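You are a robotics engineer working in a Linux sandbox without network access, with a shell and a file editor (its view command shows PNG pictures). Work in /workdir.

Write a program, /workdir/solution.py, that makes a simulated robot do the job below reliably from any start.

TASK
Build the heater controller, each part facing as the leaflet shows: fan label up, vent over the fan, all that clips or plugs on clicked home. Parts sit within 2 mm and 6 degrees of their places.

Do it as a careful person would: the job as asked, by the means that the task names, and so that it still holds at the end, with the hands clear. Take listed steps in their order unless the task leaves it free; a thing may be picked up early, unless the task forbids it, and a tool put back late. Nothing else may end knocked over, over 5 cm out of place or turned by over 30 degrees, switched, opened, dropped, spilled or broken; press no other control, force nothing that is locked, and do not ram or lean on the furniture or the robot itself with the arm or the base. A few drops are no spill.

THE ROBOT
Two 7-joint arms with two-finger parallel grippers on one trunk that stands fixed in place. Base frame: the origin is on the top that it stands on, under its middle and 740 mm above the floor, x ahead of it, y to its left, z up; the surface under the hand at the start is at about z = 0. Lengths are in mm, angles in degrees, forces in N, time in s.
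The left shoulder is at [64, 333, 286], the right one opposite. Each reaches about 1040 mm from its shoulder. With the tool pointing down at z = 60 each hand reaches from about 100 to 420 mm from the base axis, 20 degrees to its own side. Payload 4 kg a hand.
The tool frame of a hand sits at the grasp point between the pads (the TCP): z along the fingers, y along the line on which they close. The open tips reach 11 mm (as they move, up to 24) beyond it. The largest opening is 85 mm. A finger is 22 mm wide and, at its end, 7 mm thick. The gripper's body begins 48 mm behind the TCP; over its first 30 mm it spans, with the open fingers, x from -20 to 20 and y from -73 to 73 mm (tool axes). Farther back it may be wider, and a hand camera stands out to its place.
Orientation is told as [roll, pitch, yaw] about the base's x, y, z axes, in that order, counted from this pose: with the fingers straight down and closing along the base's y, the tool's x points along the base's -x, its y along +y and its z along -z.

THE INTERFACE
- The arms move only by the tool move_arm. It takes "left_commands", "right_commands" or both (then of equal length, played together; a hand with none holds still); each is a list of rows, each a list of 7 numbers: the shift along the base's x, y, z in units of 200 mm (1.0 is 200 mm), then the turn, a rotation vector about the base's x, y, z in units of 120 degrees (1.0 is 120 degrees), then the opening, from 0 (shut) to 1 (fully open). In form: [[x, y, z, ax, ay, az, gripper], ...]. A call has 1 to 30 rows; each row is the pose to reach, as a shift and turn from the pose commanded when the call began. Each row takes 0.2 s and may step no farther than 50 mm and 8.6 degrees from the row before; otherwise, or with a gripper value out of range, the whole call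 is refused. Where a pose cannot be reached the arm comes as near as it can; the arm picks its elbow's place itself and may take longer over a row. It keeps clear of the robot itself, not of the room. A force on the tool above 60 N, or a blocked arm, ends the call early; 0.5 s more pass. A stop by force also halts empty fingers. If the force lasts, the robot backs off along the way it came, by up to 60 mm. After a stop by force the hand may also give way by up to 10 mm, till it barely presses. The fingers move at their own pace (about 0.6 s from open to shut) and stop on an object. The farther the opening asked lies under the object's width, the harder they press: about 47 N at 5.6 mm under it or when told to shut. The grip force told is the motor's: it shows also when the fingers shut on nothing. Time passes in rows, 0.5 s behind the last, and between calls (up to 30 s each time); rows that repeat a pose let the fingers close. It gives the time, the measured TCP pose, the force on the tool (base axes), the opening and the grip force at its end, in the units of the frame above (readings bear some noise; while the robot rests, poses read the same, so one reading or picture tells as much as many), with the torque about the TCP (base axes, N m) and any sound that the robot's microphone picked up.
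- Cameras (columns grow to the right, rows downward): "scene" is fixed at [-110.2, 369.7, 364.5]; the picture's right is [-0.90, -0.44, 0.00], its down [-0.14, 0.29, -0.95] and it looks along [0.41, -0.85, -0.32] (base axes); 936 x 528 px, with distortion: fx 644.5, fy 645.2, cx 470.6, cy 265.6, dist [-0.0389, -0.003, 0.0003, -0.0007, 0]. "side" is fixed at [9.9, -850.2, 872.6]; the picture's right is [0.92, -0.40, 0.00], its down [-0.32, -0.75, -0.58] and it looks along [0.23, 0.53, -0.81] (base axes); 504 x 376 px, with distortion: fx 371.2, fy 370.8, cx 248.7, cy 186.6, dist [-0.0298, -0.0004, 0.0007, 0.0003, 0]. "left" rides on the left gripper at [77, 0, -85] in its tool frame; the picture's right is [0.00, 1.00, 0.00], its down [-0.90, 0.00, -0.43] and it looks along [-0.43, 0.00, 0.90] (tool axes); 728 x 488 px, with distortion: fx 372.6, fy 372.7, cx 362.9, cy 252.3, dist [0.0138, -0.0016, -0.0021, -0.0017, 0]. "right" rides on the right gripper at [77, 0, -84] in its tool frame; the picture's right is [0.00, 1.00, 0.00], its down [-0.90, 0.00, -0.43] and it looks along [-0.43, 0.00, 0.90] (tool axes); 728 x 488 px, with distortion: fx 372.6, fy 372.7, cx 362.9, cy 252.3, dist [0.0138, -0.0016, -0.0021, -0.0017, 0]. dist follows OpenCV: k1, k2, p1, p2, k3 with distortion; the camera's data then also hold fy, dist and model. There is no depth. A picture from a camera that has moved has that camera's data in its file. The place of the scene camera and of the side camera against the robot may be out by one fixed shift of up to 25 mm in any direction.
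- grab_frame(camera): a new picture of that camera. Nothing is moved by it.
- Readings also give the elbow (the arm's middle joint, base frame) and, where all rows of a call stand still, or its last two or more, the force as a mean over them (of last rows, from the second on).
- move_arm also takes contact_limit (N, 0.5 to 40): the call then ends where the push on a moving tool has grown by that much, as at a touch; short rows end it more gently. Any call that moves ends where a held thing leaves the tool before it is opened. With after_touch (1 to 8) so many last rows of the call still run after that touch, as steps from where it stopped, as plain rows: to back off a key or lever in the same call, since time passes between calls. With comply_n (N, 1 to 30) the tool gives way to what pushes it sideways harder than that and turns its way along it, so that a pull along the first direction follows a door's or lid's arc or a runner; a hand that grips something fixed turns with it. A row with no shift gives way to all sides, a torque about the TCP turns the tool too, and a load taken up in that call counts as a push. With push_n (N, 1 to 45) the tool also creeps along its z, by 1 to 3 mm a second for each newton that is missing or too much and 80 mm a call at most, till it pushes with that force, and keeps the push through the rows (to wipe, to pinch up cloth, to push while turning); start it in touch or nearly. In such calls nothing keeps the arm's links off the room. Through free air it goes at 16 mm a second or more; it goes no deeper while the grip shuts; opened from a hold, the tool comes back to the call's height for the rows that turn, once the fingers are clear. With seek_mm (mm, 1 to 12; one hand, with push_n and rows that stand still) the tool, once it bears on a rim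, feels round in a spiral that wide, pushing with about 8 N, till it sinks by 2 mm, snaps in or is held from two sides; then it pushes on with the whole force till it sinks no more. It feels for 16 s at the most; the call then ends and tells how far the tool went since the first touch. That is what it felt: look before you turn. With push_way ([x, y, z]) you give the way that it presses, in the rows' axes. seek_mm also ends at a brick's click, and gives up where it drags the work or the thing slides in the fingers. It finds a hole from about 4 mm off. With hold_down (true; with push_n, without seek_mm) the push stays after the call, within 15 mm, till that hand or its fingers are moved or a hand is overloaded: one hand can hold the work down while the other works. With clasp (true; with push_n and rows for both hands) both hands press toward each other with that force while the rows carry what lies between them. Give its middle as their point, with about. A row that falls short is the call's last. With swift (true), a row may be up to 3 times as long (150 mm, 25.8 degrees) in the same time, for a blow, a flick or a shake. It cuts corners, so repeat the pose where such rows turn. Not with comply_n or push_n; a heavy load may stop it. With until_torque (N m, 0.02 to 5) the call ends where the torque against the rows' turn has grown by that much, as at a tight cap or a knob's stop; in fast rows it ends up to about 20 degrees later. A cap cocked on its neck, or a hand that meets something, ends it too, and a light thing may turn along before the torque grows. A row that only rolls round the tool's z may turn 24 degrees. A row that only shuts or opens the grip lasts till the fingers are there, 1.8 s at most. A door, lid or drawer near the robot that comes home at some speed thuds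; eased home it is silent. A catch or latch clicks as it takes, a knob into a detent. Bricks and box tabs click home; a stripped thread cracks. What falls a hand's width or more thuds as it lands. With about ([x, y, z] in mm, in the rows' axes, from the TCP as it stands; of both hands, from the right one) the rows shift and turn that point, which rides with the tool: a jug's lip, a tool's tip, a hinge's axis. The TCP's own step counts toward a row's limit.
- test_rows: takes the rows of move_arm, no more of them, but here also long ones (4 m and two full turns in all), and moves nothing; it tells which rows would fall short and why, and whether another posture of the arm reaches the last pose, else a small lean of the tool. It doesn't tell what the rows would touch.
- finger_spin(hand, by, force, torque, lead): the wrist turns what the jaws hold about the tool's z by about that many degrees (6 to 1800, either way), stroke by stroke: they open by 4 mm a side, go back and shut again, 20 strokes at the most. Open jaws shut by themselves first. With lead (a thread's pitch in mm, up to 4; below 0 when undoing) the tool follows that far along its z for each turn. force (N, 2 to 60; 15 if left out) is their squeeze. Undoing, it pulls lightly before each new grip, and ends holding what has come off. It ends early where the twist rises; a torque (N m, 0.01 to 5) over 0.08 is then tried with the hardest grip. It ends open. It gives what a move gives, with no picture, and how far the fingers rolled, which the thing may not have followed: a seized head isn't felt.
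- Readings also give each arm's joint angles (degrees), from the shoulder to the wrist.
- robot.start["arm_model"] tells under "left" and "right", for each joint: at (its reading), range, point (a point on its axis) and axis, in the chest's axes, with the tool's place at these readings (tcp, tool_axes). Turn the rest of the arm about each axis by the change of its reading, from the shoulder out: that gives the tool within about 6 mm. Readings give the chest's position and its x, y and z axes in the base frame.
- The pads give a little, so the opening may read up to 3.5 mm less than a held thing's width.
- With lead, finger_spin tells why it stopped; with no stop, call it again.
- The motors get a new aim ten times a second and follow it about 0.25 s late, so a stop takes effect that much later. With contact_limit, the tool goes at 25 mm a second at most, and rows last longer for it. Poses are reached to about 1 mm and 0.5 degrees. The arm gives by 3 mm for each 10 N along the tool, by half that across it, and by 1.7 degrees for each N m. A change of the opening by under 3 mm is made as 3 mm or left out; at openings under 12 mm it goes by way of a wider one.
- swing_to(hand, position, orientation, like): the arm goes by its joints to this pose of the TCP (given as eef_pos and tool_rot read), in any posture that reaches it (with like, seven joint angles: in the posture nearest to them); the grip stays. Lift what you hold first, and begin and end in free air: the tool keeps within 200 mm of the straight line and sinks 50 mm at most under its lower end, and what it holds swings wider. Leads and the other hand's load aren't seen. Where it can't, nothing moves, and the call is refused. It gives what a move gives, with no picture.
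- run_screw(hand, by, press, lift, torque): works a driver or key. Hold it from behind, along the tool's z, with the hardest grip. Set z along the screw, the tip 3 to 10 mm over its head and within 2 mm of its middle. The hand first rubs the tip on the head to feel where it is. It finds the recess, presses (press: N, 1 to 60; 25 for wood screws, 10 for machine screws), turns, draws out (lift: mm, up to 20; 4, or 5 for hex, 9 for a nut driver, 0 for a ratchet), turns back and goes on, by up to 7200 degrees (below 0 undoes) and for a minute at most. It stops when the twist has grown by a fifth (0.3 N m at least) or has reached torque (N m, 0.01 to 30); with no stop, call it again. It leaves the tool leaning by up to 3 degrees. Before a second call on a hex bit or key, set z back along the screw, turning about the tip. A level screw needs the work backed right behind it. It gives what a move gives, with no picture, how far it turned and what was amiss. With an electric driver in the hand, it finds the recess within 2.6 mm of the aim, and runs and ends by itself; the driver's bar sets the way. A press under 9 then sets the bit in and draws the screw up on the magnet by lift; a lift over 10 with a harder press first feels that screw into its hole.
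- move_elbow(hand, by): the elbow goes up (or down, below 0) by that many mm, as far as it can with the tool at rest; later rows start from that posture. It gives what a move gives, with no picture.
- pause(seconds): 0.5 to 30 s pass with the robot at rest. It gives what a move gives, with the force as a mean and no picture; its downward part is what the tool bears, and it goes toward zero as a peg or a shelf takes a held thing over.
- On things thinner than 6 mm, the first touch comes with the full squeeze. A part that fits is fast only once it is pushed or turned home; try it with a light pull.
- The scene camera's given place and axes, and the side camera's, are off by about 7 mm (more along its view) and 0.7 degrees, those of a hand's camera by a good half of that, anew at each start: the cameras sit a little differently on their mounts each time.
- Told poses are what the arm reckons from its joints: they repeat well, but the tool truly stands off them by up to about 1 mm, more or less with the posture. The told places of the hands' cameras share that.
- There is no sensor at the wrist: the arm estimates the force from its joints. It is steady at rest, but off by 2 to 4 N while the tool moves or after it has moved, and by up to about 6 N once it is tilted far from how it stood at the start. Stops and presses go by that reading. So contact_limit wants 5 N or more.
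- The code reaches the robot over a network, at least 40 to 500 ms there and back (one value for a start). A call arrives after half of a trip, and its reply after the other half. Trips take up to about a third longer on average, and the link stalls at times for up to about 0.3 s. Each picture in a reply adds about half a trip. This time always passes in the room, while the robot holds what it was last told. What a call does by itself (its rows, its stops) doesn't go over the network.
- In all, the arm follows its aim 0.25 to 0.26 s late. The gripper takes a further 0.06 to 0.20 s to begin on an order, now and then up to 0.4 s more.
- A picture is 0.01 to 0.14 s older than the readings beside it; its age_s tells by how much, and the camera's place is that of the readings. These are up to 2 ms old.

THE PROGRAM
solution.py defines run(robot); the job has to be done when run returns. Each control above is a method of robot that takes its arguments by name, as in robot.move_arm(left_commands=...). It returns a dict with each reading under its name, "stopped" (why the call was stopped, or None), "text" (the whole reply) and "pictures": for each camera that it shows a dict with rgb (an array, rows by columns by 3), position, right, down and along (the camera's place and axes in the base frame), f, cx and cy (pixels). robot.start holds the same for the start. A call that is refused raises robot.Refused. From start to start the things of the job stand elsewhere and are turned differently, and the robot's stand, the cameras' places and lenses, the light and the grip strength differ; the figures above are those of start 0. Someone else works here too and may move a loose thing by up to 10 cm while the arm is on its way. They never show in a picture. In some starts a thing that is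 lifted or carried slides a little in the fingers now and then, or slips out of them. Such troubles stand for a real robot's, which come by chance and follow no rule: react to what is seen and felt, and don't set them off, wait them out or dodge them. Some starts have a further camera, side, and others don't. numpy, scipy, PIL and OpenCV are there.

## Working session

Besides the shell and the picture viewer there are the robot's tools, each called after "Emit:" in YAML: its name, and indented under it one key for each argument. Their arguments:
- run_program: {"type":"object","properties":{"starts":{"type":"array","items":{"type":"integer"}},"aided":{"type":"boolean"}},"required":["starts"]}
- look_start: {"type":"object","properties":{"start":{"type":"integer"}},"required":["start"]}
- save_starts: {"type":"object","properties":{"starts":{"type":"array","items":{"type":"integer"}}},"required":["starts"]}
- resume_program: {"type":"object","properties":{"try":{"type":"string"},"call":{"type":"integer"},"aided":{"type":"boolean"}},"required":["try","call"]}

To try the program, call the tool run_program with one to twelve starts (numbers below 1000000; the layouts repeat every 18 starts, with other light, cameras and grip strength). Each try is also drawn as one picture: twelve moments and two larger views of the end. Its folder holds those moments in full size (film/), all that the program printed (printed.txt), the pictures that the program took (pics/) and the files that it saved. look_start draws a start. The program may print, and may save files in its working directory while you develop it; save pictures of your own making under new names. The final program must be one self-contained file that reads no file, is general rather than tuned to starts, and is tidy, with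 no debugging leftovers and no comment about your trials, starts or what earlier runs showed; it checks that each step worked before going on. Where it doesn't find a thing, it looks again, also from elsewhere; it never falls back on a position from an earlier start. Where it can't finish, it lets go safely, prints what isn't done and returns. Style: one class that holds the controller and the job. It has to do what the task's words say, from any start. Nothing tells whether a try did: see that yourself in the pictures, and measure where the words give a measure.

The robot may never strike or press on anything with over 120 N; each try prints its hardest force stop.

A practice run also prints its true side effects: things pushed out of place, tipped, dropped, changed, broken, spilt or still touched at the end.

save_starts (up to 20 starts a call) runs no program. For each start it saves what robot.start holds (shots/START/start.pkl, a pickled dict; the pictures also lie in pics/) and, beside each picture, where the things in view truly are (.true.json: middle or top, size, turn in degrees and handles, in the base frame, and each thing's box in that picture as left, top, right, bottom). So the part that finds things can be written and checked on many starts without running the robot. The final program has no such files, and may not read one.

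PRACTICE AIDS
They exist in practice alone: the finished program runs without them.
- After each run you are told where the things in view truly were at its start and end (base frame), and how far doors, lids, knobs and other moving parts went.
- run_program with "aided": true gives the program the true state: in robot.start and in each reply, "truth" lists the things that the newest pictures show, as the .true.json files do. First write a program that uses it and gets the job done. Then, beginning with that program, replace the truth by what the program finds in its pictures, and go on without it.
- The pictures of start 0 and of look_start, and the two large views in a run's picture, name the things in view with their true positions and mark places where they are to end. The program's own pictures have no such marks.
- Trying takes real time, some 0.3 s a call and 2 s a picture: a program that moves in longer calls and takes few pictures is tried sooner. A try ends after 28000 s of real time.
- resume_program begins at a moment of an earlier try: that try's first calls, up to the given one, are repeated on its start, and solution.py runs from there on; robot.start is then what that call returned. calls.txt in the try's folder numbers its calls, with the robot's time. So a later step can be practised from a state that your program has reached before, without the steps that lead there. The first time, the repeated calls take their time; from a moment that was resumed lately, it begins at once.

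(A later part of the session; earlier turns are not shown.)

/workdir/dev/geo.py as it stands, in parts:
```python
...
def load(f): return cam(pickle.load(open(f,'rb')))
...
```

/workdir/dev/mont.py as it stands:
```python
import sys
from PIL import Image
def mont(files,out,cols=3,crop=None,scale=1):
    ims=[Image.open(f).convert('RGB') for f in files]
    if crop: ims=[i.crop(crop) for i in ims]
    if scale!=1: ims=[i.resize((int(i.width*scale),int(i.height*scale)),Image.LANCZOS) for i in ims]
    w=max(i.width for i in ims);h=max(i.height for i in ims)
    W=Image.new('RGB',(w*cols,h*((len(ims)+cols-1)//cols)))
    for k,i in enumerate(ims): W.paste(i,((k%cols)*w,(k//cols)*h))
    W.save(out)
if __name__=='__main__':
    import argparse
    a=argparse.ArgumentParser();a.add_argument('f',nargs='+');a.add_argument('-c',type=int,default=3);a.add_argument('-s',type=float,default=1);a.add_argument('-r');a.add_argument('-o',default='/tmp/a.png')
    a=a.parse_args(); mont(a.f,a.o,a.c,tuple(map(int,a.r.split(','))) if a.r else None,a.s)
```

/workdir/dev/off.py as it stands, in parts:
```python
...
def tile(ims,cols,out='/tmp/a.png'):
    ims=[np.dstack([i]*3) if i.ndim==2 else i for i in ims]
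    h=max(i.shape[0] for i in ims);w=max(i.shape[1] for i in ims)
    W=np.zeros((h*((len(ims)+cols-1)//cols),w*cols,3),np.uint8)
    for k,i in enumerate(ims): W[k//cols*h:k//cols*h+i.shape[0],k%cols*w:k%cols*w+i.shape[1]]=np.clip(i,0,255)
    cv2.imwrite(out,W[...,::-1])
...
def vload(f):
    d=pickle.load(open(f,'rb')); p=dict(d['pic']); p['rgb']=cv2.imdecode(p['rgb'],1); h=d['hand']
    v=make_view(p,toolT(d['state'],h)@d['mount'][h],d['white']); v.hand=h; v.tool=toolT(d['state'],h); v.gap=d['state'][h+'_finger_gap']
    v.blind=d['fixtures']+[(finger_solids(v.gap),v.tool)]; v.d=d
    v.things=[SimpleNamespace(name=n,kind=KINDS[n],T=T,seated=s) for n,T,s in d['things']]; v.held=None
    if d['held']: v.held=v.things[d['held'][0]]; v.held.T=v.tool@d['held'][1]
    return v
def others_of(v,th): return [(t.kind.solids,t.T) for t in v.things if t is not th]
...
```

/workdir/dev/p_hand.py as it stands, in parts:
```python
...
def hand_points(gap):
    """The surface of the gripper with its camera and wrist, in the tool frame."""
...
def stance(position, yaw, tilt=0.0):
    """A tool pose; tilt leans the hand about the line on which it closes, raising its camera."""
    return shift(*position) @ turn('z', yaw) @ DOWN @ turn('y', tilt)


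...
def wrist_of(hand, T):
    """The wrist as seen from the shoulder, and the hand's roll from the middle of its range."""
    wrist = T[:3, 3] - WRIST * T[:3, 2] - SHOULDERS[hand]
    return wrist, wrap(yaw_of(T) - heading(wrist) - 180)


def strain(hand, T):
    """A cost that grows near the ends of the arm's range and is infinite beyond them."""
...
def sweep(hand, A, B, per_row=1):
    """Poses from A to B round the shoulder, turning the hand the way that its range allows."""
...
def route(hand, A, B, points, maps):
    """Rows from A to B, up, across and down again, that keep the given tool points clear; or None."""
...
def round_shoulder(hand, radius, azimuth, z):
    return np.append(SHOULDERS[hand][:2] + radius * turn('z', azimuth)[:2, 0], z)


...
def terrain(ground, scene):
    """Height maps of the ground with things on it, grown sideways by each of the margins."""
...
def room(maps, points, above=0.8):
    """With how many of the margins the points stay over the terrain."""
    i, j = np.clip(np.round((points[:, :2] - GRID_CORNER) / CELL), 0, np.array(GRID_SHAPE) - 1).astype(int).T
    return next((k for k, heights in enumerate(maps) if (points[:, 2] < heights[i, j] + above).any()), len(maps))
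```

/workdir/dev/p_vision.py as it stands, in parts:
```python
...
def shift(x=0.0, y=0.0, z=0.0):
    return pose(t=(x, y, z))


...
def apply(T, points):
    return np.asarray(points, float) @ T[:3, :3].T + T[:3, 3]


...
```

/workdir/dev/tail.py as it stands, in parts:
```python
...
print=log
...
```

```bash
cd /workdir && cut -c1-260 runs/009_start0/log.txt | sed 's/  */ /g' | grep -v "^ #.*click" | head -130; echo; cut -c1-220 runs/009_start8/log.txt | head -20
```

```text
survey [('base', 0.86, 6), ('spacer', 0.73, 6), ('spacer', 0.71, 6), ('spacer', 0.7, 4), ('spacer', 0.65, 5), ('board', 0.63, 5), ('clip', 0.87, 2), ('clip', 0.86, 4), ('clip', 0.86, 5), ('clip', 0.85, 6), ('relay', 0.85, 2), ('relay', 0.82, 5), ('radio', 0.71
{'left': array([-6.11, -4.28, -3.01, 0.04, -0.6 , 0.51]), 'right': array([-1.94, -2.45, 3.2 , -0.12, 0.11, 0.2 ])}
PLAN #30 t=66.9 spacer right dir=15 tilt=0 cost=0.6 direct spin 75 [ 441. -152. 28.] -> [ 345. -317. 33.]
 v9 refit spacer q=0.88 s=0.74 d [ 0.73 -0.52 0. ] 0.0 at [ 441.83 -152.48 0.05]
 v10 refit base q=0.73 s=0.81 d [ 0.56 -0.14 0.5 ] -0.09 at [ 325.1 -389.96 0.5 ]
 v10 held spacer (0, 1) q=0.64 [-0.76 0.03 -0. ] [0. 0. 0.] gap 12.1
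 v10 held spacer (0, 1, 2, 3, 5) q=0.75 [-2.29 0.05 2.48] [ 0. 1.97 -0.32] gap 12.1
 press [-0.15 0.16] 20.8:0 19.0:1 17.9:1 16.0:-0 11.6:0 7.7:0 4.0:-0 3.1:-0 0.6:-0 -0.1:-0 -0.6:3 -0.6:6 -0.6:12 -0.8:14 -0.8:20 -0.8:23 -0.8:28 -0.8:31 xy [0.45 0.46] gap 12.1
 eased [ 0.05 0.56 -0.85] [ 1.4 -1.7 3.5]
 v11 refit base q=0.77 s=0.84 d [0.37 0.03 0.26] -0.15 at [ 325.47 -389.93 0.76]
 v11 seated spacer q=0.86 [-0.44 -0.56 -1.97]
PLAN #74 t=121.7 spacer left dir=240 tilt=0 cost=1.2 direct spin 30 [ 241. -295. 28.] -> [ 305. -317. 34.]
 v12 refit spacer q=0.90 s=0.76 d [ 0.45 -0.57 0. ] 0.0 at [ 241.01 -295.18 0.05]
 v13 refit base q=0.72 s=0.80 d [-0.65 -0.6 -0.31] -0.24 at [ 324.82 -390.52 0.45]
 v13 held spacer (0, 1) q=0.57 [-0.65 0.18 -0. ] [0. 0. 0.] gap 12.1
 v13 held spacer (0, 1, 2, 3, 5) q=0.65 [-3.21 0.24 2.66] [ 0.01 -2.63 0.61] gap 12.1
 press [-0.37 -0.43] 20.4:0 19.1:0 17.1:1 16.2:1 14.0:1 10.0:1 5.7:2 2.4:1 0.9:1 -1.0:1 -1.0:2 -1.0:5 -1.0:7 -1.0:9 -1.0:10 -1.0:13(-0,4) -1.0:14(-0,5) -1.0:17(-1,6) -1.0:19(-1,7) -1.1:22(-2,9) -1.1:23(-2,9) -1.1:25(-2,10) -1.1:27(-2,11) -1.1:28(-3,12) -0.9:3
 eased [ 0.03 -1.03 -0.9 ] [ 1.3 -2.2 9.4]
 v14 refit base q=0.76 s=0.81 d [ 0.21 -1.41 0.2 ] 0.14 at [ 325.04 -391.94 0.65]
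 v14 seated spacer q=0.86 [ 0.01 0.29 -0.8 ]
PLAN #125 t=187.4 spacer left dir=195 tilt=18 cost=3.6 direct spin 105 [ 234. -362. 28.] -> [ 342. -402. 34.]
 v15 refit spacer q=0.87 s=0.69 d [ 0.22 -0.45 0. ] 0.0 at [ 236.68 -369.64 0.05]
 v16 refit base q=0.74 s=0.80 d [0.57 0.62 0.39] 0.05 at [ 325.61 -391.31 1.04]
 v16 held spacer (0, 1) q=0.66 [ 0.78 -0.04 -0. ] [0. 0. 0.] gap 12.1
 v16 held spacer (0, 1, 2, 3, 5) q=0.77 [-1.22 -0.06 1.61] [-0.09 -3.74 1.92] gap 12.1
 press [-0.37 0.07] 20.7:0 19.6:1 16.7:1 16.2:1 14.8:2 10.5:2 6.6:2 3.3:2 0.7:1 0.2:3 0.2:5 0.2:6 0.2:8 0.2:10 0.2:12(-3,4) 0.2:13(-3,5) 0.1:15(-4,7) 0.1:16(-4,8) 0.1:19(-5,9) 0.0:19(-4,8) 0.0:22(-5,10) -0.1:23(-5,11) -0.2:24(-5,11) -0.3:26(-6,13) -0.3:27(-6
 eased [ 0.83 -1.93 -0.39] [ 0.7 -3.7 11.3]
 v17 refit base q=0.64 s=0.72 d [-1.62 -2.75 -4.72] 0.06 at [ 323.99 -394.07 -3.68]
 v17 seated spacer q=0.76 [2.54 0.8 4.08]
PLAN #178 t=250.9 spacer left dir=165 tilt=18 cost=3.9 direct spin 105 [ 181. -349. 28.] -> [ 303. -403. 29.]
 v18 refit spacer q=0.80 s=0.69 d [ 0.33 -0.56 0. ] 0.0 at [ 179.74 -357.11 0.05]
 v19 refit base q=0.67 s=0.77 d [2.73 0.82 4.07] -0.08 at [ 326.73 -393.24 0.39]
 v19 held spacer (0, 1) q=0.70 [-0.23 -0.02 0. ] [0. 0. 0.] gap 12.1
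 v19 held spacer (0, 1, 2, 3, 5) q=0.70 [-1.13 0.08 1.08] [-0. -0.63 1.34] gap 12.1
 press [0.72 0.35] 19.9:0 19.0:0 17.6:2 17.6:4 17.6:4 17.5:7(-2,4) 17.5:8(-2,5) 17.4:10(-3,7) 7.6:-0 3.9:1 2.7:1 1.1:1 -0.3:2 -0.8:4 -0.8:5 -0.9:8 -0.9:8 -0.9:11 -0.9:12(-2,4) -0.9:15(-2,6) -0.9:16(-2,7) -0.9:18(-3,8) -1.0:20(-3,9) -1.0:22(-4,10) -1.0:23(-4,1
 eased [ 1.02 -1.05 -0.95] [ 0.6 -1.6 11.5]
 v20 refit base q=0.66 s=0.71 d [ 0.9 -1.3 -0.1] 0.32 at [ 327.63 -394.54 0.3 ]
 v20 seated spacer q=0.94 [ 0.05 0.47 -0.75]
PLAN #237 t=325.3 board right dir=90 tilt=0 cost=0.8 direct spin 0 [ 355. -195. 40.] -> [ 328. -378. 42.]
 v21 refit board q=0.28 s=0.32 d [0.88 3.21 0. ] 0.27 at [ 357.06 -180.66 13.05]
FAILED board it is not where it was
PLAN #243 t=334.7 clip right dir=270 tilt=0 cost=0.4 direct spin -270 [ 447. -340. 29.] -> [ 349. -322. 46.]
 v22 refit clip q=0.70 s=0.74 d [0.54 0.08 0. ] 0.0 at [ 447.81 -340.11 0.05]
 v23 refit base q=0.64 s=0.75 d [0.25 0.45 0.16] 0.24 at [ 327.88 -394.09 0.46]
 v23 held clip (0, 1) q=0.46 [-0.76 0.09 -0. ] [0. 0. 0.] gap 12.8
 v23 held clip (0, 1, 2, 3, 5) q=0.86 [-3.03 0.16 4.08] [-0.06 5.72 1.21] gap 12.8
 #273 t=371.9 {} [348.5, -320.9, 45.1] F [-3.3, 0.2, 24.3] gap 12.8 STOP: None {'heard': 'snap'} 
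 press [-0.24 -0.32] 8.6:-0 6.4:-1 5.6:-0 3.3:-1 2.4:0 1.1:0 0.1:3 0.1:5 -0.0:11 -0.0:14 -0.1:19 -0.2:21 -0.9:24(-4,-0) -0.9:28(-4,-1) -1.0:33(-5,-1) xy [0.36 0.08] gap 12.8
 eased [-0.84 0.48 -1.01] [ 0.4 -1.3 0. ]
 v24 refit base q=0.68 s=0.70 d [-0.36 0.02 0.22] 0.24 at [ 327.52 -394.07 0.68]
 v24 seated clip q=0.78 [1.82 0.27 2.29]
PLAN #284 t=385.6 clip left dir=195 tilt=0 cost=1.2 direct spin 90 [173. -29. 29.] -> [ 306. -321. 46.]
 v25 refit clip q=0.71 s=0.77 d [ 1.39 -0.95 0. ] 0.0 at [174.45 -30.38 0.05]
 v26 refit base q=0.72 s=0.77 d [-0.5 -0.66 0.01] -0.25 at [ 327.02 -394.73 0.69]
 v26 held clip (0, 1) q=0.49 [-0.88 0.03 0. ] [0. 0. 0.] gap 12.8
 v26 held clip (0, 1, 2, 3, 5) q=0.68 [-3.51 0.19 3.47] [-0.03 -5.32 -0.77] gap 12.8
 #323 t=436.6 {} [306.3, -322.8, 44.9] F [-3.9, 10.2, 29.2] gap 12.8 STOP: None {'heard': 'snap'} 
 press [0.7 0.82] 8.2:1 6.4:1 6.4:2 5.7:4 5.6:6 0.9:1 0.4:2 0.4:4 0.2:7 0.2:8(-1,4) 0.2:11(-2,5) 0.2:11(-1,4) 0.1:15(-2,7) 0.1:15(-2,6) 0.1:18(-3,7) 0.1:19(-2,8) 0.1:22(-4,9) -0.0:23(-4,9) -0.0:26(-4,11) -0.0:27(-5,11) -0.9:29(-5,12) -0.9:30(-6,13) -1.0:31(-
 eased [ 0.7 -0.88 -0.94] [ 0. -1.7 10.7]
 v27 refit base q=0.78 s=0.83 d [ 0.54 -0.96 0.03] -0.15 at [ 327.56 -395.69 0.73]
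 v27 seated clip q=0.82 [-0.06 -0.02 -0.94]
PLAN #336 t=458.0 clip right dir=300 tilt=-12 cost=3.0 direct spin 45 [ 235. -212. 28.] -> [ 354. -414. 46.]
 v28 refit clip q=0.68 s=0.77 d [0.85 0.6 0. ] 0.0 at [ 231.76 -214.54 0.05]
 v29 refit base q=0.71 s=0.79 d [ 0.37 0.3 -0.13] 0.22 at [ 327.93 -395.39 0.59]
 v29 held clip (0, 1) q=0.53 [-1.54 0.54 0. ] [0. 0. 0.] gap 12.8
 v29 held clip (0, 1, 2, 3, 5) q=0.81 [-3.15 0.14 3.65] [-0.03 5.25 -0.57] gap 12.8
 #367 t=499.2 {} [354.4, -414.0, 44.4] F [-1.9, 1.9, 25.4] gap 12.8 STOP: None {'heard': 'snap'} 
 press [-0.11 -0.34] 8.4:-1 7.2:-1 5.6:-1 5.3:1 2.0:0 0.9:-0 0.4:3 0.4:6 0.3:10 0.3:13 0.2:18 0.1:21 -0.0:23 -1.1:25 -1.1:27(-4,2) -1.1:32(-5,2) xy [ 0.49 -0.44] gap 12.8
 eased [ 0.29 -0.34 -1.04] [1.5 0. 1.2]
 v30 refit base q=0.73 s=0.80 d [-0. -0.08 -0.16] -0.11 at [ 327.93 -395.47 0.44]
 v30 seated clip q=0.76 [ 2.43 -0.46 1.99]
PLAN #376 t=507.4 clip right dir=210 tilt=-32 cost=6.0 direct spin 135 [ 109. -440. 28.] -> [ 315. -415. 45.]
 v31 refit clip q=0.71 s=0.80 d [ 0.9 -0.44 0. ] 0.0 at [ 105.44 -433.61 0.05]
 v32 refit base q=0.67 s=0.72 d [ 0.01 -0.14 -0.13] -0.01 at [ 327.94 -395.61 0.31]
 v32 held clip (0, 1) q=0.62 [-1.2 -0. 0. ] [0. 0. 0.] gap 12.8
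 v32 held clip (0, 1, 2, 3, 5) q=0.87 [-2.02 0.03 1.83] [-0. 2.96 0.2 ] gap 12.8
 #402 t=541.1 {} [315.3, -415.0, 44.1] F [1.3, 1.0, 14.9] gap 12.8 STOP: None {'heard': 'snap'} 
 press [-0.07 -0.3 ] 8.3:1 6.8:-1 6.3:0 3.9:0 2.3:-0 0.8:0 0.7:3 0.6:8 0.5:11 -0.5:14 -0.5:16 -0.5:21 -0.5:24 -0.6:30 -0.6:32 xy [ 0.13 -0.1 ] gap 12.8
 eased [-0.17 -0.1 -0.36] [-0.1 0.2 0.1]
 v33 refit base q=0.70 s=0.78 d [-0.72 -0.16 0.01] -0.26 at [ 327.21 -395.77 0.31]
 v33 seated clip q=0.81 [ 3.19 -0.68 1.51]
PLAN #416 t=557.3 relay left dir=270 tilt=0 cost=10.8 stage roll 0 [ 188. -318. 32.] -> [283. -83. 33.]
 v34 refit relay q=0.53 s=0.63 d [ 0.49 -0.62 0. ] -1.67 at [ 199.72 -311.47 8. ]
PLAN #433 t=589.1 relay left dir=90 tilt=-39 cost=7.2 stage roll 90 [276. -97. 27.] -> [294. -65. 28.]
 v35 refit relay q=0.63 s=0.68 d [-0.72 -1.4 0. ] -0.79 at [289.42 -74.38 8. ]
PLAN #449 t=616.8 relay left dir=180 tilt=0 cost=0.6 direct spin 0 [283. -81. 37.] -> [ 358. -155. 52.]
 v36 refit relay q=0.72 s=0.70 d [-0.28 0.15 0. ] -0.13 at [282.97 -81.34 0. ]
 v37 refit board q=0.27 s=0.32 d [0.41 2.88 0.47] -0.03 at [ 356.59 -180.99 13.52]
FAILED relay the board is not where it was
Traceback (most recent call last):
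 File "solution.py", line 1291, in run
 try: b.build()
 ~~~~~~~^^
 File "solution.py", line 1213, in build
 self.fit(name, seat)
 ~~~~~~~~^^^^^^^^^^^^
 File "solution.py", line 1267, in fit
 try: super().fit(name,seat)
 ~~~~~~~~~~~^^^^^^^^^^^
 File "solution.py", line 1204, in fit
 return self.insert(plan, seat)
 ~~~~~~~~~~~^^^^^^^^^^^^
 File "solution.py", line 1188, in insert
 raise RuntimeError(f'the {kind.host} is not where it was')
RuntimeError: the board is not where it was

END t 639.7 real 570 calls 463

survey [('base', 0.81, 7), ('spacer', 0.7, 4), ('spacer', 0.7, 5), ('spacer', 0.69, 7), ('spacer', 0.66, 5), ('board', 0.6, 4), ('clip', 0.87, 6), ('clip', 0.87, 5), ('clip', 0.84, 5), ('clip', 0.84, 6), ('relay', 0.73, 
{'left': array([ 0.93, -0.59,  0.87,  0.2 ,  0.05, -0.27]), 'right': array([-0.87, -0.29, -0.95, -0.48, -0.48,  0.54])}
PLAN #29 t=61.2 spacer right dir=345 tilt=0 cost=0.5 direct spin -255 [194. 300.  28.] -> [394. 172.  33.]
  v9 refit spacer q=0.88 s=0.77 d [-0.17  1.15  0.  ] 0.0 at [193.83 301.59   0.05]
   #41 t=79.1 {} [336.5, 222.0, 67.1] F [0.7, 0.4, 0.0] gap 0.0 STOP: stopped in row 7 (right hand): the held thing left the tool; the commanded pose is now the measured one {'stopped in row 7 (right hand)': 'the held th
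FAILED spacer the right arm was stopped: stopped in row 7 (right hand): the held thing left the tool; the commanded pose is now the measured one
Traceback (most recent call last):
  File "solution.py", line 1291, in run
    try: b.build()
         ~~~~~~~^^
  File "solution.py", line 1213, in build
    self.fit(name, seat)
    ~~~~~~~~^^^^^^^^^^^^
  File "solution.py", line 1267, in fit
    try: super().fit(name,seat)
         ~~~~~~~~~~~^^^^^^^^^^^
  File "solution.py", line 1204, in fit
    return self.insert(plan, seat)
           ~~~~~~~~~~~^^^^^^^^^^^^
  File "solution.py", line 1184, in insert
```

```bash
cd /workdir && cut -c1-230 runs/009_start2/log.txt | sed 's/  */ /g' | grep -v "^ #.*snap\|eased\|(0, 1) q\|seated\|File\|~~" | grep -v "refit base\|refit clip\|held clip" | head -70; grep END runs/009_start*/log.txt; cd runs/009_start0; python3 ../../dev/mont.py o021_board.png o010_held.png o023_held.png o034_relay.png o035_relay.png o036_relay.png o024_seated.png o017_base.png -c 4
```

```text
survey [('base', 0.77, 5), ('spacer', 0.68, 7), ('spacer', 0.66, 5), ('spacer', 0.65, 4), ('spacer', 0.54, 1), ('board', 0.64, 6), ('clip', 0.87, 6), ('clip', 0.87, 7), ('clip', 0.85, 5), ('clip', 0.84, 6), ('relay', 0.78, 5), ('r
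{'left': array([-3.38, -1.18, -9.8 , -0.09, 0.27, 0.04]), 'right': array([-1.98, -0.64, -2.21, -0.2 , 0.17, 0.02])}
PLAN #29 t=61.5 spacer right dir=300 tilt=0 cost=0.5 direct spin -210 [541. 165. 28.] -> [276. 146. 33.]
 v9 refit spacer q=0.84 s=0.75 d [-0.38 0.35 0. ] 0.0 at [540.51 165.17 0.05]
 v10 held spacer (0, 1, 2, 3, 5) q=0.76 [-2.92 0.1 3.65] [ 0. 2.19 -0.22] gap 12.0
 press [-0.41 -0.1 ] 19.6:0 18.8:0 17.4:1 16.1:1 14.7:1 10.2:1 6.1:1 2.4:-0 1.1:1 -0.9:1 -0.9:3 -1.0:7 -1.0:9 -1.0:13 -1.0:14 -1.0:17 -1.0:20(-1,-4) -1.0:23(-2,-6) -1.0:25(-2,-7) -1.0:29(-3,-8) -1.0:31(-3,-9) -1.1:34(-4,-10) xy [
PLAN #75 t=110.4 spacer right dir=315 tilt=0 cost=0.5 direct spin -225 [235. 328. 28.] -> [249. 178. 34.]
 v12 refit spacer q=0.85 s=0.77 d [-0.12 0.03 0. ] 0.0 at [235. 328.25 0.05]
 v13 held spacer (0, 1, 2, 3, 5) q=0.70 [-2.91 0.11 4.79] [-0. 0.72 0.03] gap 12.0
 press [-0.04 0.14] 20.7:-1 19.2:-1 18.8:2 18.8:6 18.7:8 13.1:1 8.9:0 4.5:2 3.6:1 2.2:2 0.7:2 0.7:4 0.7:8 0.6:9 0.6:13(-1,-5) 0.6:14(-2,-5) 0.6:18(-2,-6) 0.6:20(-2,-6) 0.6:23(-3,-7) 0.2:25(-3,-8) 0.2:28(-4,-9) 0.2:31(-4,-10) 0.2
 test_rows: left hand would fall short: row 25, 26, 27, 28, 29, 30 (row 25: the arm would meet the other arm; short by 10.0 mm and 1.0 degrees; no clear posture reaches the last pose from here; it does with the t
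 test_rows: left hand would fall short: row 24, 25, 26, 27, 28, 29, 30 (row 24: the arm would meet the other arm; short by 10.0 mm and 1.0 degrees; no clear posture reaches the last pose from here; it does with t
 test_rows: left hand would fall short: row 24, 25, 26, 27, 28, 29, 30 (row 24: the arm would meet the other arm; short by 41.0 mm and 5.0 degrees; no clear posture reaches the last pose from here; it does with t
 test_rows: left hand would fall short: row 26, 27, 28, 29, 30 (row 26: the arm would meet the other arm; short by 46.0 mm and 4.0 degrees; no clear posture reaches the last pose from here; it does with the tool 
 test_rows: left hand would fall short: row 24, 25, 26, 27, 28, 29, 30 (row 24: the arm would meet the other arm; short by 11.0 mm and 1.0 degrees; another posture of the arm reaches the last pose)
 test_rows: left hand would fall short: row 25, 26, 27, 28, 29, 30 (row 25: the arm would meet the other arm; short by 42.0 mm and 5.0 degrees; no clear posture reaches the last pose from here; it does with the t
 test_rows: left hand would fall short: row 23, 24, 25, 26, 27, 28, 29, 30 (row 23: the arm would meet the other arm; short by 8.0 mm and 1.0 degrees; no clear posture reaches the last pose from here; it does wit
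 test_rows: left hand would fall short: row 25, 26, 27, 28, 29, 30 (row 25: the arm would meet the other arm; short by 10.0 mm and 1.0 degrees; no clear posture reaches the last pose from here; it does with the t
 test_rows: left hand would fall short: row 24, 25, 26, 27, 28, 29, 30 (row 24: the arm would meet the other arm; short by 11.0 mm and 1.0 degrees; another posture of the arm reaches the last pose)
 test_rows: left hand would fall short: row 24, 25, 26, 27, 28, 29, 30 (row 24: the arm would meet the other arm; short by 10.0 mm and 1.0 degrees; no clear posture reaches the last pose from here; it does with t
 test_rows: left hand would fall short: row 26, 27, 28, 29, 30 (row 26: the arm would meet the other arm; short by 45.0 mm and 4.0 degrees; no clear posture reaches the last pose from here; it does with the tool 
FAILED spacer no way to take it there
FAILED spacer no way to take it there
PLAN #246 t=555.4 board right dir=90 tilt=0 cost=0.1 direct spin 0 [391. 249. 40.] -> [220. 126. 43.]
 v15 refit board q=0.62 s=0.60 d [-0.23 0.4 0. ] 0.06 at [400.12 255.71 13.05]
 v16 held board (0, 1, 2, 3, 5) q=0.56 [ 0.09 0. -0.35] [-0. -0.26 -0.09] gap 33.1
 press [0.23 0.02] 10.5:1 9.0:0 7.0:0 5.8:-1 1.2:0 0.1:-0 -0.7:-0 -1.1:2 -1.3:4 -1.9:5 -3.6:6 -4.7:7 xy [-0.37 0.32] gap 33.1
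PLAN #277 t=585.8 clip right dir=255 tilt=0 cost=0.6 direct spin -210 [461. 214. 29.] -> [276. 148. 46.]
 press [ 0.62 -0.11] 8.6:1 6.6:1 5.3:3 4.1:2 2.7:1 0.7:1 0.2:2 -0.2:5 -0.2:6 -0.3:10 -0.3:12 -0.4:15 -1.1:17(-2,-4) -1.2:21(-2,-6) -1.2:23(-3,-6) -1.2:26(-3,-6) -1.2:28(-3,-7) -1.2:32(-4,-8) xy [ 0.62 -0.01] gap 12.7
PLAN #320 t=631.0 clip right dir=0 tilt=0 cost=0.5 direct spin 135 [255. 248. 29.] -> [249. 179. 46.]
 press [ 0.18 -0.01] 8.8:1 7.3:-0 5.4:-0 5.4:1 5.4:4 4.9:1 0.2:2 0.1:5 0.1:6 -0.0:10(0,-5) -0.0:12(0,-5) -0.1:15(-0,-6) -0.1:17(-0,-7) -0.2:21(-1,-8) -1.1:21(-1,-8) -1.1:24(-1,-9) -1.1:26(-2,-10) -1.2:30(-2,-11) -1.2:31(-2,-12) -
PLAN #397 t=674.8 clip right dir=345 tilt=6 cost=1.5 direct spin -210 [351. 318. 28.] -> [208. 85. 46.]
 press [-0.18 -0.22] 7.4:1 6.7:0 5.4:2 4.4:1 2.0:1 0.9:0 0.1:2 0.1:4 -0.0:8 -0.0:10 -0.1:15 -0.1:17 -0.2:19(-2,-4) -1.2:22(-2,-5) -1.2:24(-2,-5) -1.2:28(-2,-6) -1.2:30(-2,-7) -1.4:34(-3,-8) xy [-0.08 0.78] gap 12.7
PLAN #435 t=834.3 clip right dir=285 tilt=-12 cost=2.7 direct spin -240 [101. 49. 28.] -> [186. 120. 45.]
 press [-0.06 0.02] 8.5:-2 7.3:-1 5.7:-1 5.5:3 5.5:6 5.5:8 -0.8:0 -0.8:2 -0.8:6 -0.9:8 -0.9:12(-0,-5) -0.9:14 -0.9:18(-1,-7) -0.9:20(-1,-6) -0.9:24(-1,-7) -0.9:26(-2,-7) -1.0:30(-2,-9) -1.0:32(-2,-9) xy [0.64 0.92] gap 12.7
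PLAN #477 t=876.3 relay right dir=270 tilt=51 cost=7.4 stage roll -90 [290. 397. 25.] -> [-41. 175. 31.]
 v30 refit relay q=0.71 s=0.70 d [-0.87 1.19 0. ] 1.04 at [300.21 426.14 8. ]
PLAN #493 t=901.9 relay right dir=180 tilt=0 cost=0.4 direct spin 0 [-28. 164. 37.] -> [251. 153. 55.]
 v31 refit relay q=0.75 s=0.74 d [ 0.21 -0.19 0. ] -1.85 at [-27.6 163.63 0. ]
 v32 refit board q=0.42 s=0.50 d [ 0.02 -0.9 -4.13] -1.19 at [228.63 133.12 11.37]
 v32 held relay (0, 1, 2, 3, 5) q=0.54 [ 0.71 -0.5 -0.56] [-0. 2.11 0.85] gap 15.6
 #522 t=936.6 {} [251.2, 151.9, 55.6] F [-2.8, -6.1, 31.0] gap 15.6 STOP: None {'heard': 'pop, pop'} 
 press [0.34 0.09] 9.1:3 9.0:5 8.2:9 8.2:10 7.7:13(0,-4) 7.7:16(-0,-5) 7.6:17(-0,-6) 6.7:19(-1,-4) 6.4:22(-1,-6) 6.4:25(-1,-6) 6.3:26(-1,-7) 5.2:26(-1,-7) 4.7:29(-2,-8) 4.6:32(-2,-9) xy [0.14 0.39] gap 15.6
 v33 refit board q=0.42 s=0.50 d [ 0.74 -1.27 -4.44] -1.45 at [229.37 131.84 6.93]
PLAN #531 t=944.5 relay left dir=90 tilt=-45 cost=8.7 stage roll 90 [470. 434. 26.] -> [365. 170. 29.]
 v34 refit relay q=0.70 s=0.67 d [0.19 0.82 0. ] 0.89 at [448.1 453.57 8. ]
 #544 t=974.0 {'contact_limit': 8} [365.8, 170.5, 33.1] F [-1.3, 0.4, 0.9] gap 18.9 STOP: stopped in row 1 (left hand): the force on the tool changed by as much as was asked; the commanded pose now lies on the row's line, as far
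PLAN #550 t=984.7 relay right dir=270 tilt=0 cost=2.0 direct spin -180 [363. 152. 37.] -> [236. 137. 46.]
 v35 refit relay q=0.78 s=0.70 d [-0.64 -2.47 0. ] -0.42 at [361.98 149.56 0. ]
 v36 refit board q=0.28 s=0.32 d [-2.91 -0.48 -4.5 ] 2.42 at [226.46 131.36 2.43]
FAILED relay the board is not where it was
Traceback (most recent call last):
RuntimeError: the board is not where it was

END t 998.9 real 1421 calls 561
runs/009_start0/log.txt:END t 639.7 real 570 calls 463
runs/009_start2/log.txt:END t 998.9 real 1421 calls 561
runs/009_start8/log.txt:END t 79.1 real 79 calls 41
```

View /tmp/a.png

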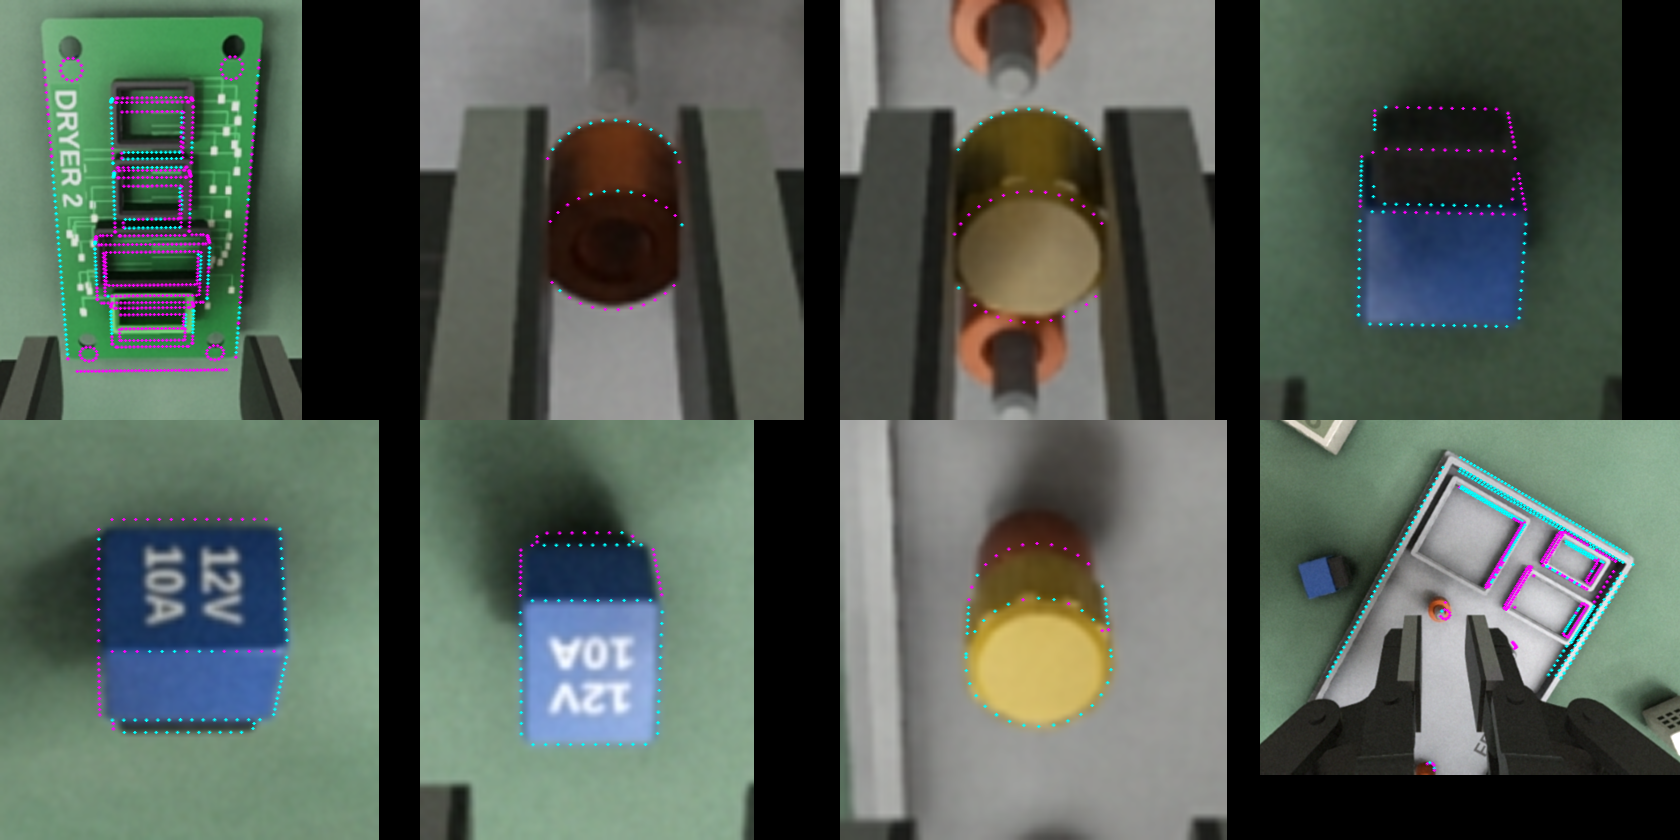

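View /workdir/runs/009_start2/film.png

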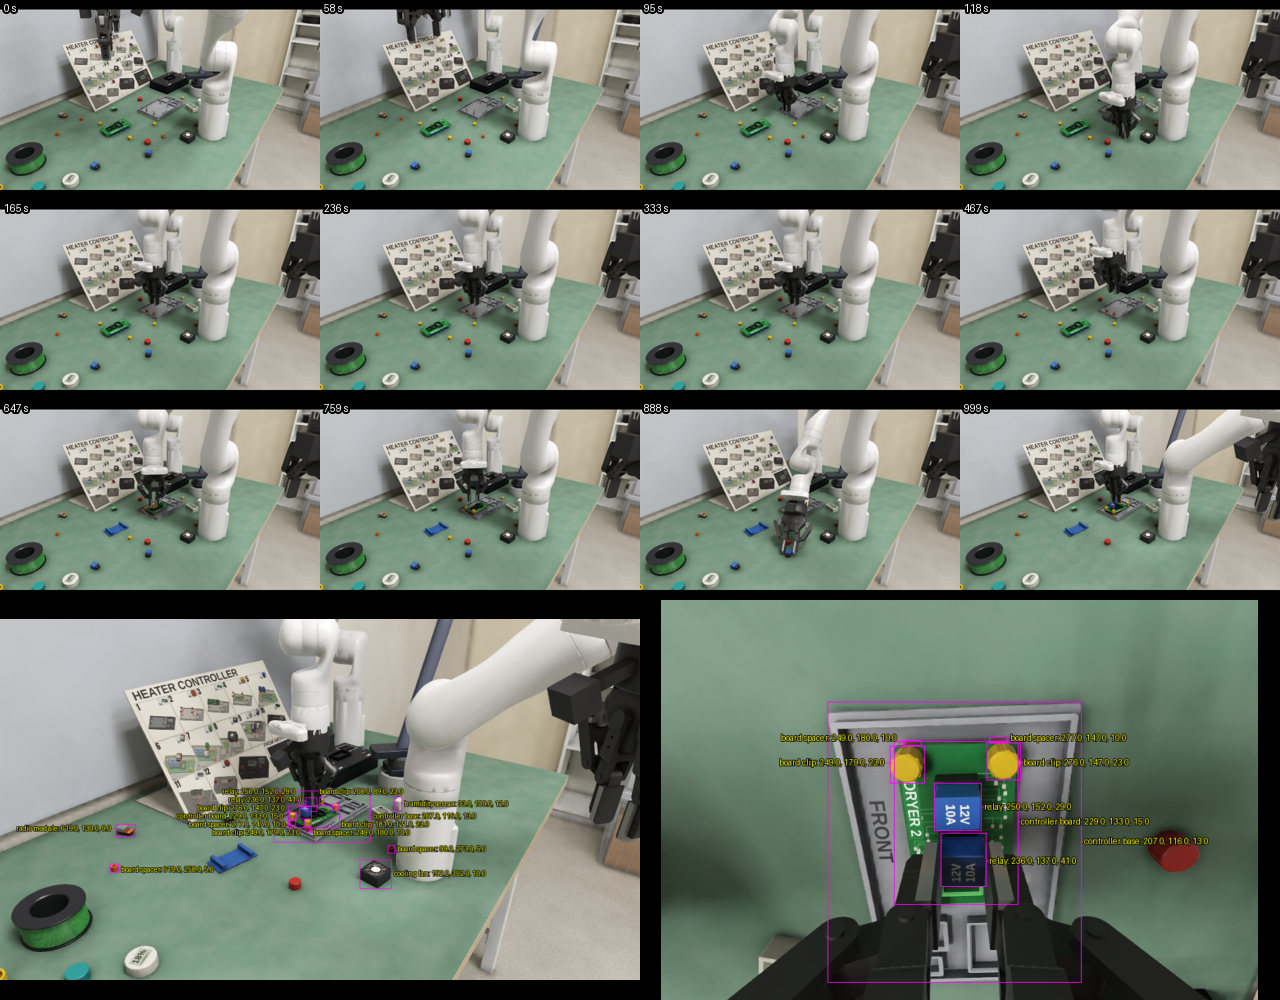

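```bash
cd /workdir && sed -n '118,135p' runs/009_start2/calls.txt; sed -n '236,250p' runs/009_start2/calls.txt; grep test_rows runs/009_start2/log.txt | head -1; ls runs/009_start2/film
```

```text
118 156.6 s move_arm
119 157.6 s move_arm
120 158.7 s pause
121 158.8 s grab_frame
122 162.2 s test_rows
123 165.1 s test_rows
124 167.9 s test_rows
125 170.8 s test_rows
126 173.6 s test_rows
127 176.4 s test_rows
128 179.2 s test_rows
129 181.9 s test_rows
130 184.7 s test_rows
131 187.4 s test_rows
132 190.2 s test_rows
133 193.1 s test_rows
134 196.0 s test_rows
135 198.9 s test_rows
236 528.9 s test_rows
237 532.3 s test_rows
238 535.7 s test_rows
239 539.0 s test_rows
240 542.4 s test_rows
241 545.9 s test_rows
242 549.5 s test_rows
243 552.9 s test_rows
244 554.4 s move_arm
245 555.4 s move_arm
246 555.6 s test_rows
247 557.3 s move_arm
248 558.4 s pause
249 558.5 s grab_frame
250 559.6 s move_arm
   test_rows: left hand would fall short: row 25, 26, 27, 28, 29, 30 (row 25: the arm would meet the other arm; short by 10.0 mm and 1.0 degrees; no clear posture reaches the last pose from here; it does with the t
00_0s.png
01_58s.png
02_95s.png
03_118s.png
04_165s.png
05_236s.png
06_333s.png
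07_467s.png
08_647s.png
09_759s.png
10_888s.png
11_999s.png
```

```bash
cd /workdir && cat > /tmp/w1.py <<'EOF'
exec(open('dev/off.py').read())
v=vload('runs/009_start2/v014.pkl'); ground,ob=pickle.load(open('runs/009_start2/ground.pkl','rb'))
maps=terrain(ground,others_of(v,None)+v.d['fixtures']); A=v.tool; hand='right'; print(A[:3,3],wrist_of(hand,A),strain(hand,A))
roll=np.clip(wrist_of(hand,A)[1],-90,90)
for az in(-95,-120,-70,-45):
    B=stance(round_shoulder(hand,340,az,300),az+180+roll); t=time.time(); r=route(hand,A,B,hand_points(85),maps); print(az,B[:3,3],r is not None,time.time()-t,room(maps,apply(B,hand_points(85)),12),strain(hand,B))
a=shift(z=250)@A
print([(room(maps,apply(P,hand_points(85)),12),round(strain(hand,P),1)) for P in sweep(hand,a,B,1)])
im=np.clip(maps[0]*0.7,0,255).astype(np.uint8); im=cv2.applyColorMap(im,cv2.COLORMAP_JET)[::-1,::-1,::-1]; tile([cv2.resize(im,None,fx=.7,fy=.7)],1)
EOF
python3 /tmp/w1.py
```

```text
[248.4 178.9  77.9] (array([186.07, 508.28, 101.39]), np.float64(-28.395158256052923)) 0.03155017584005881
-95 [  30.37 -668.71  300.  ] False 0.7733032703399658 0 0.03155017584005881
-120 [-110.   -624.45  300.  ] False 0.9383935928344727 4 0.03155017584005881
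-70 [ 176.29 -649.5   300.  ] False 1.4863379001617432 0 0.03155017584005881
-45 [ 300.42 -570.42  300.  ] False 0.7179992198944092 0 0.03155017584005881
[(4, np.float64(0.0)), (4, np.float64(0.0)), (4, np.float64(0.0)), (4, np.float64(0.0)), (4, np.float64(0.0)), (4, np.float64(0.0)), (4, np.float64(0.0)), (0, np.float64(0.0)), (0, np.float64(0.0)), (0, np.float64(0.0)), (0, np.float64(0.0)), (0, np.float64(0.0)), (0, np.float64(0.0)), (0, np.float64(0.0)), (0, np.float64(0.0)), (0, np.float64(0.0)), (0, np.float64(0.0)), (0, np.float64(0.0)), (0, np.float64(0.0)), (0, np.float64(0.0)), (0, np.float64(0.0)), (0, np.float64(0.0)), (0, np.float64(0.0)), (0, np.float64(0.0)), (0, np.float64(0.0)), (0, np.float64(0.0)), (0, np.float64(0.0))]
```

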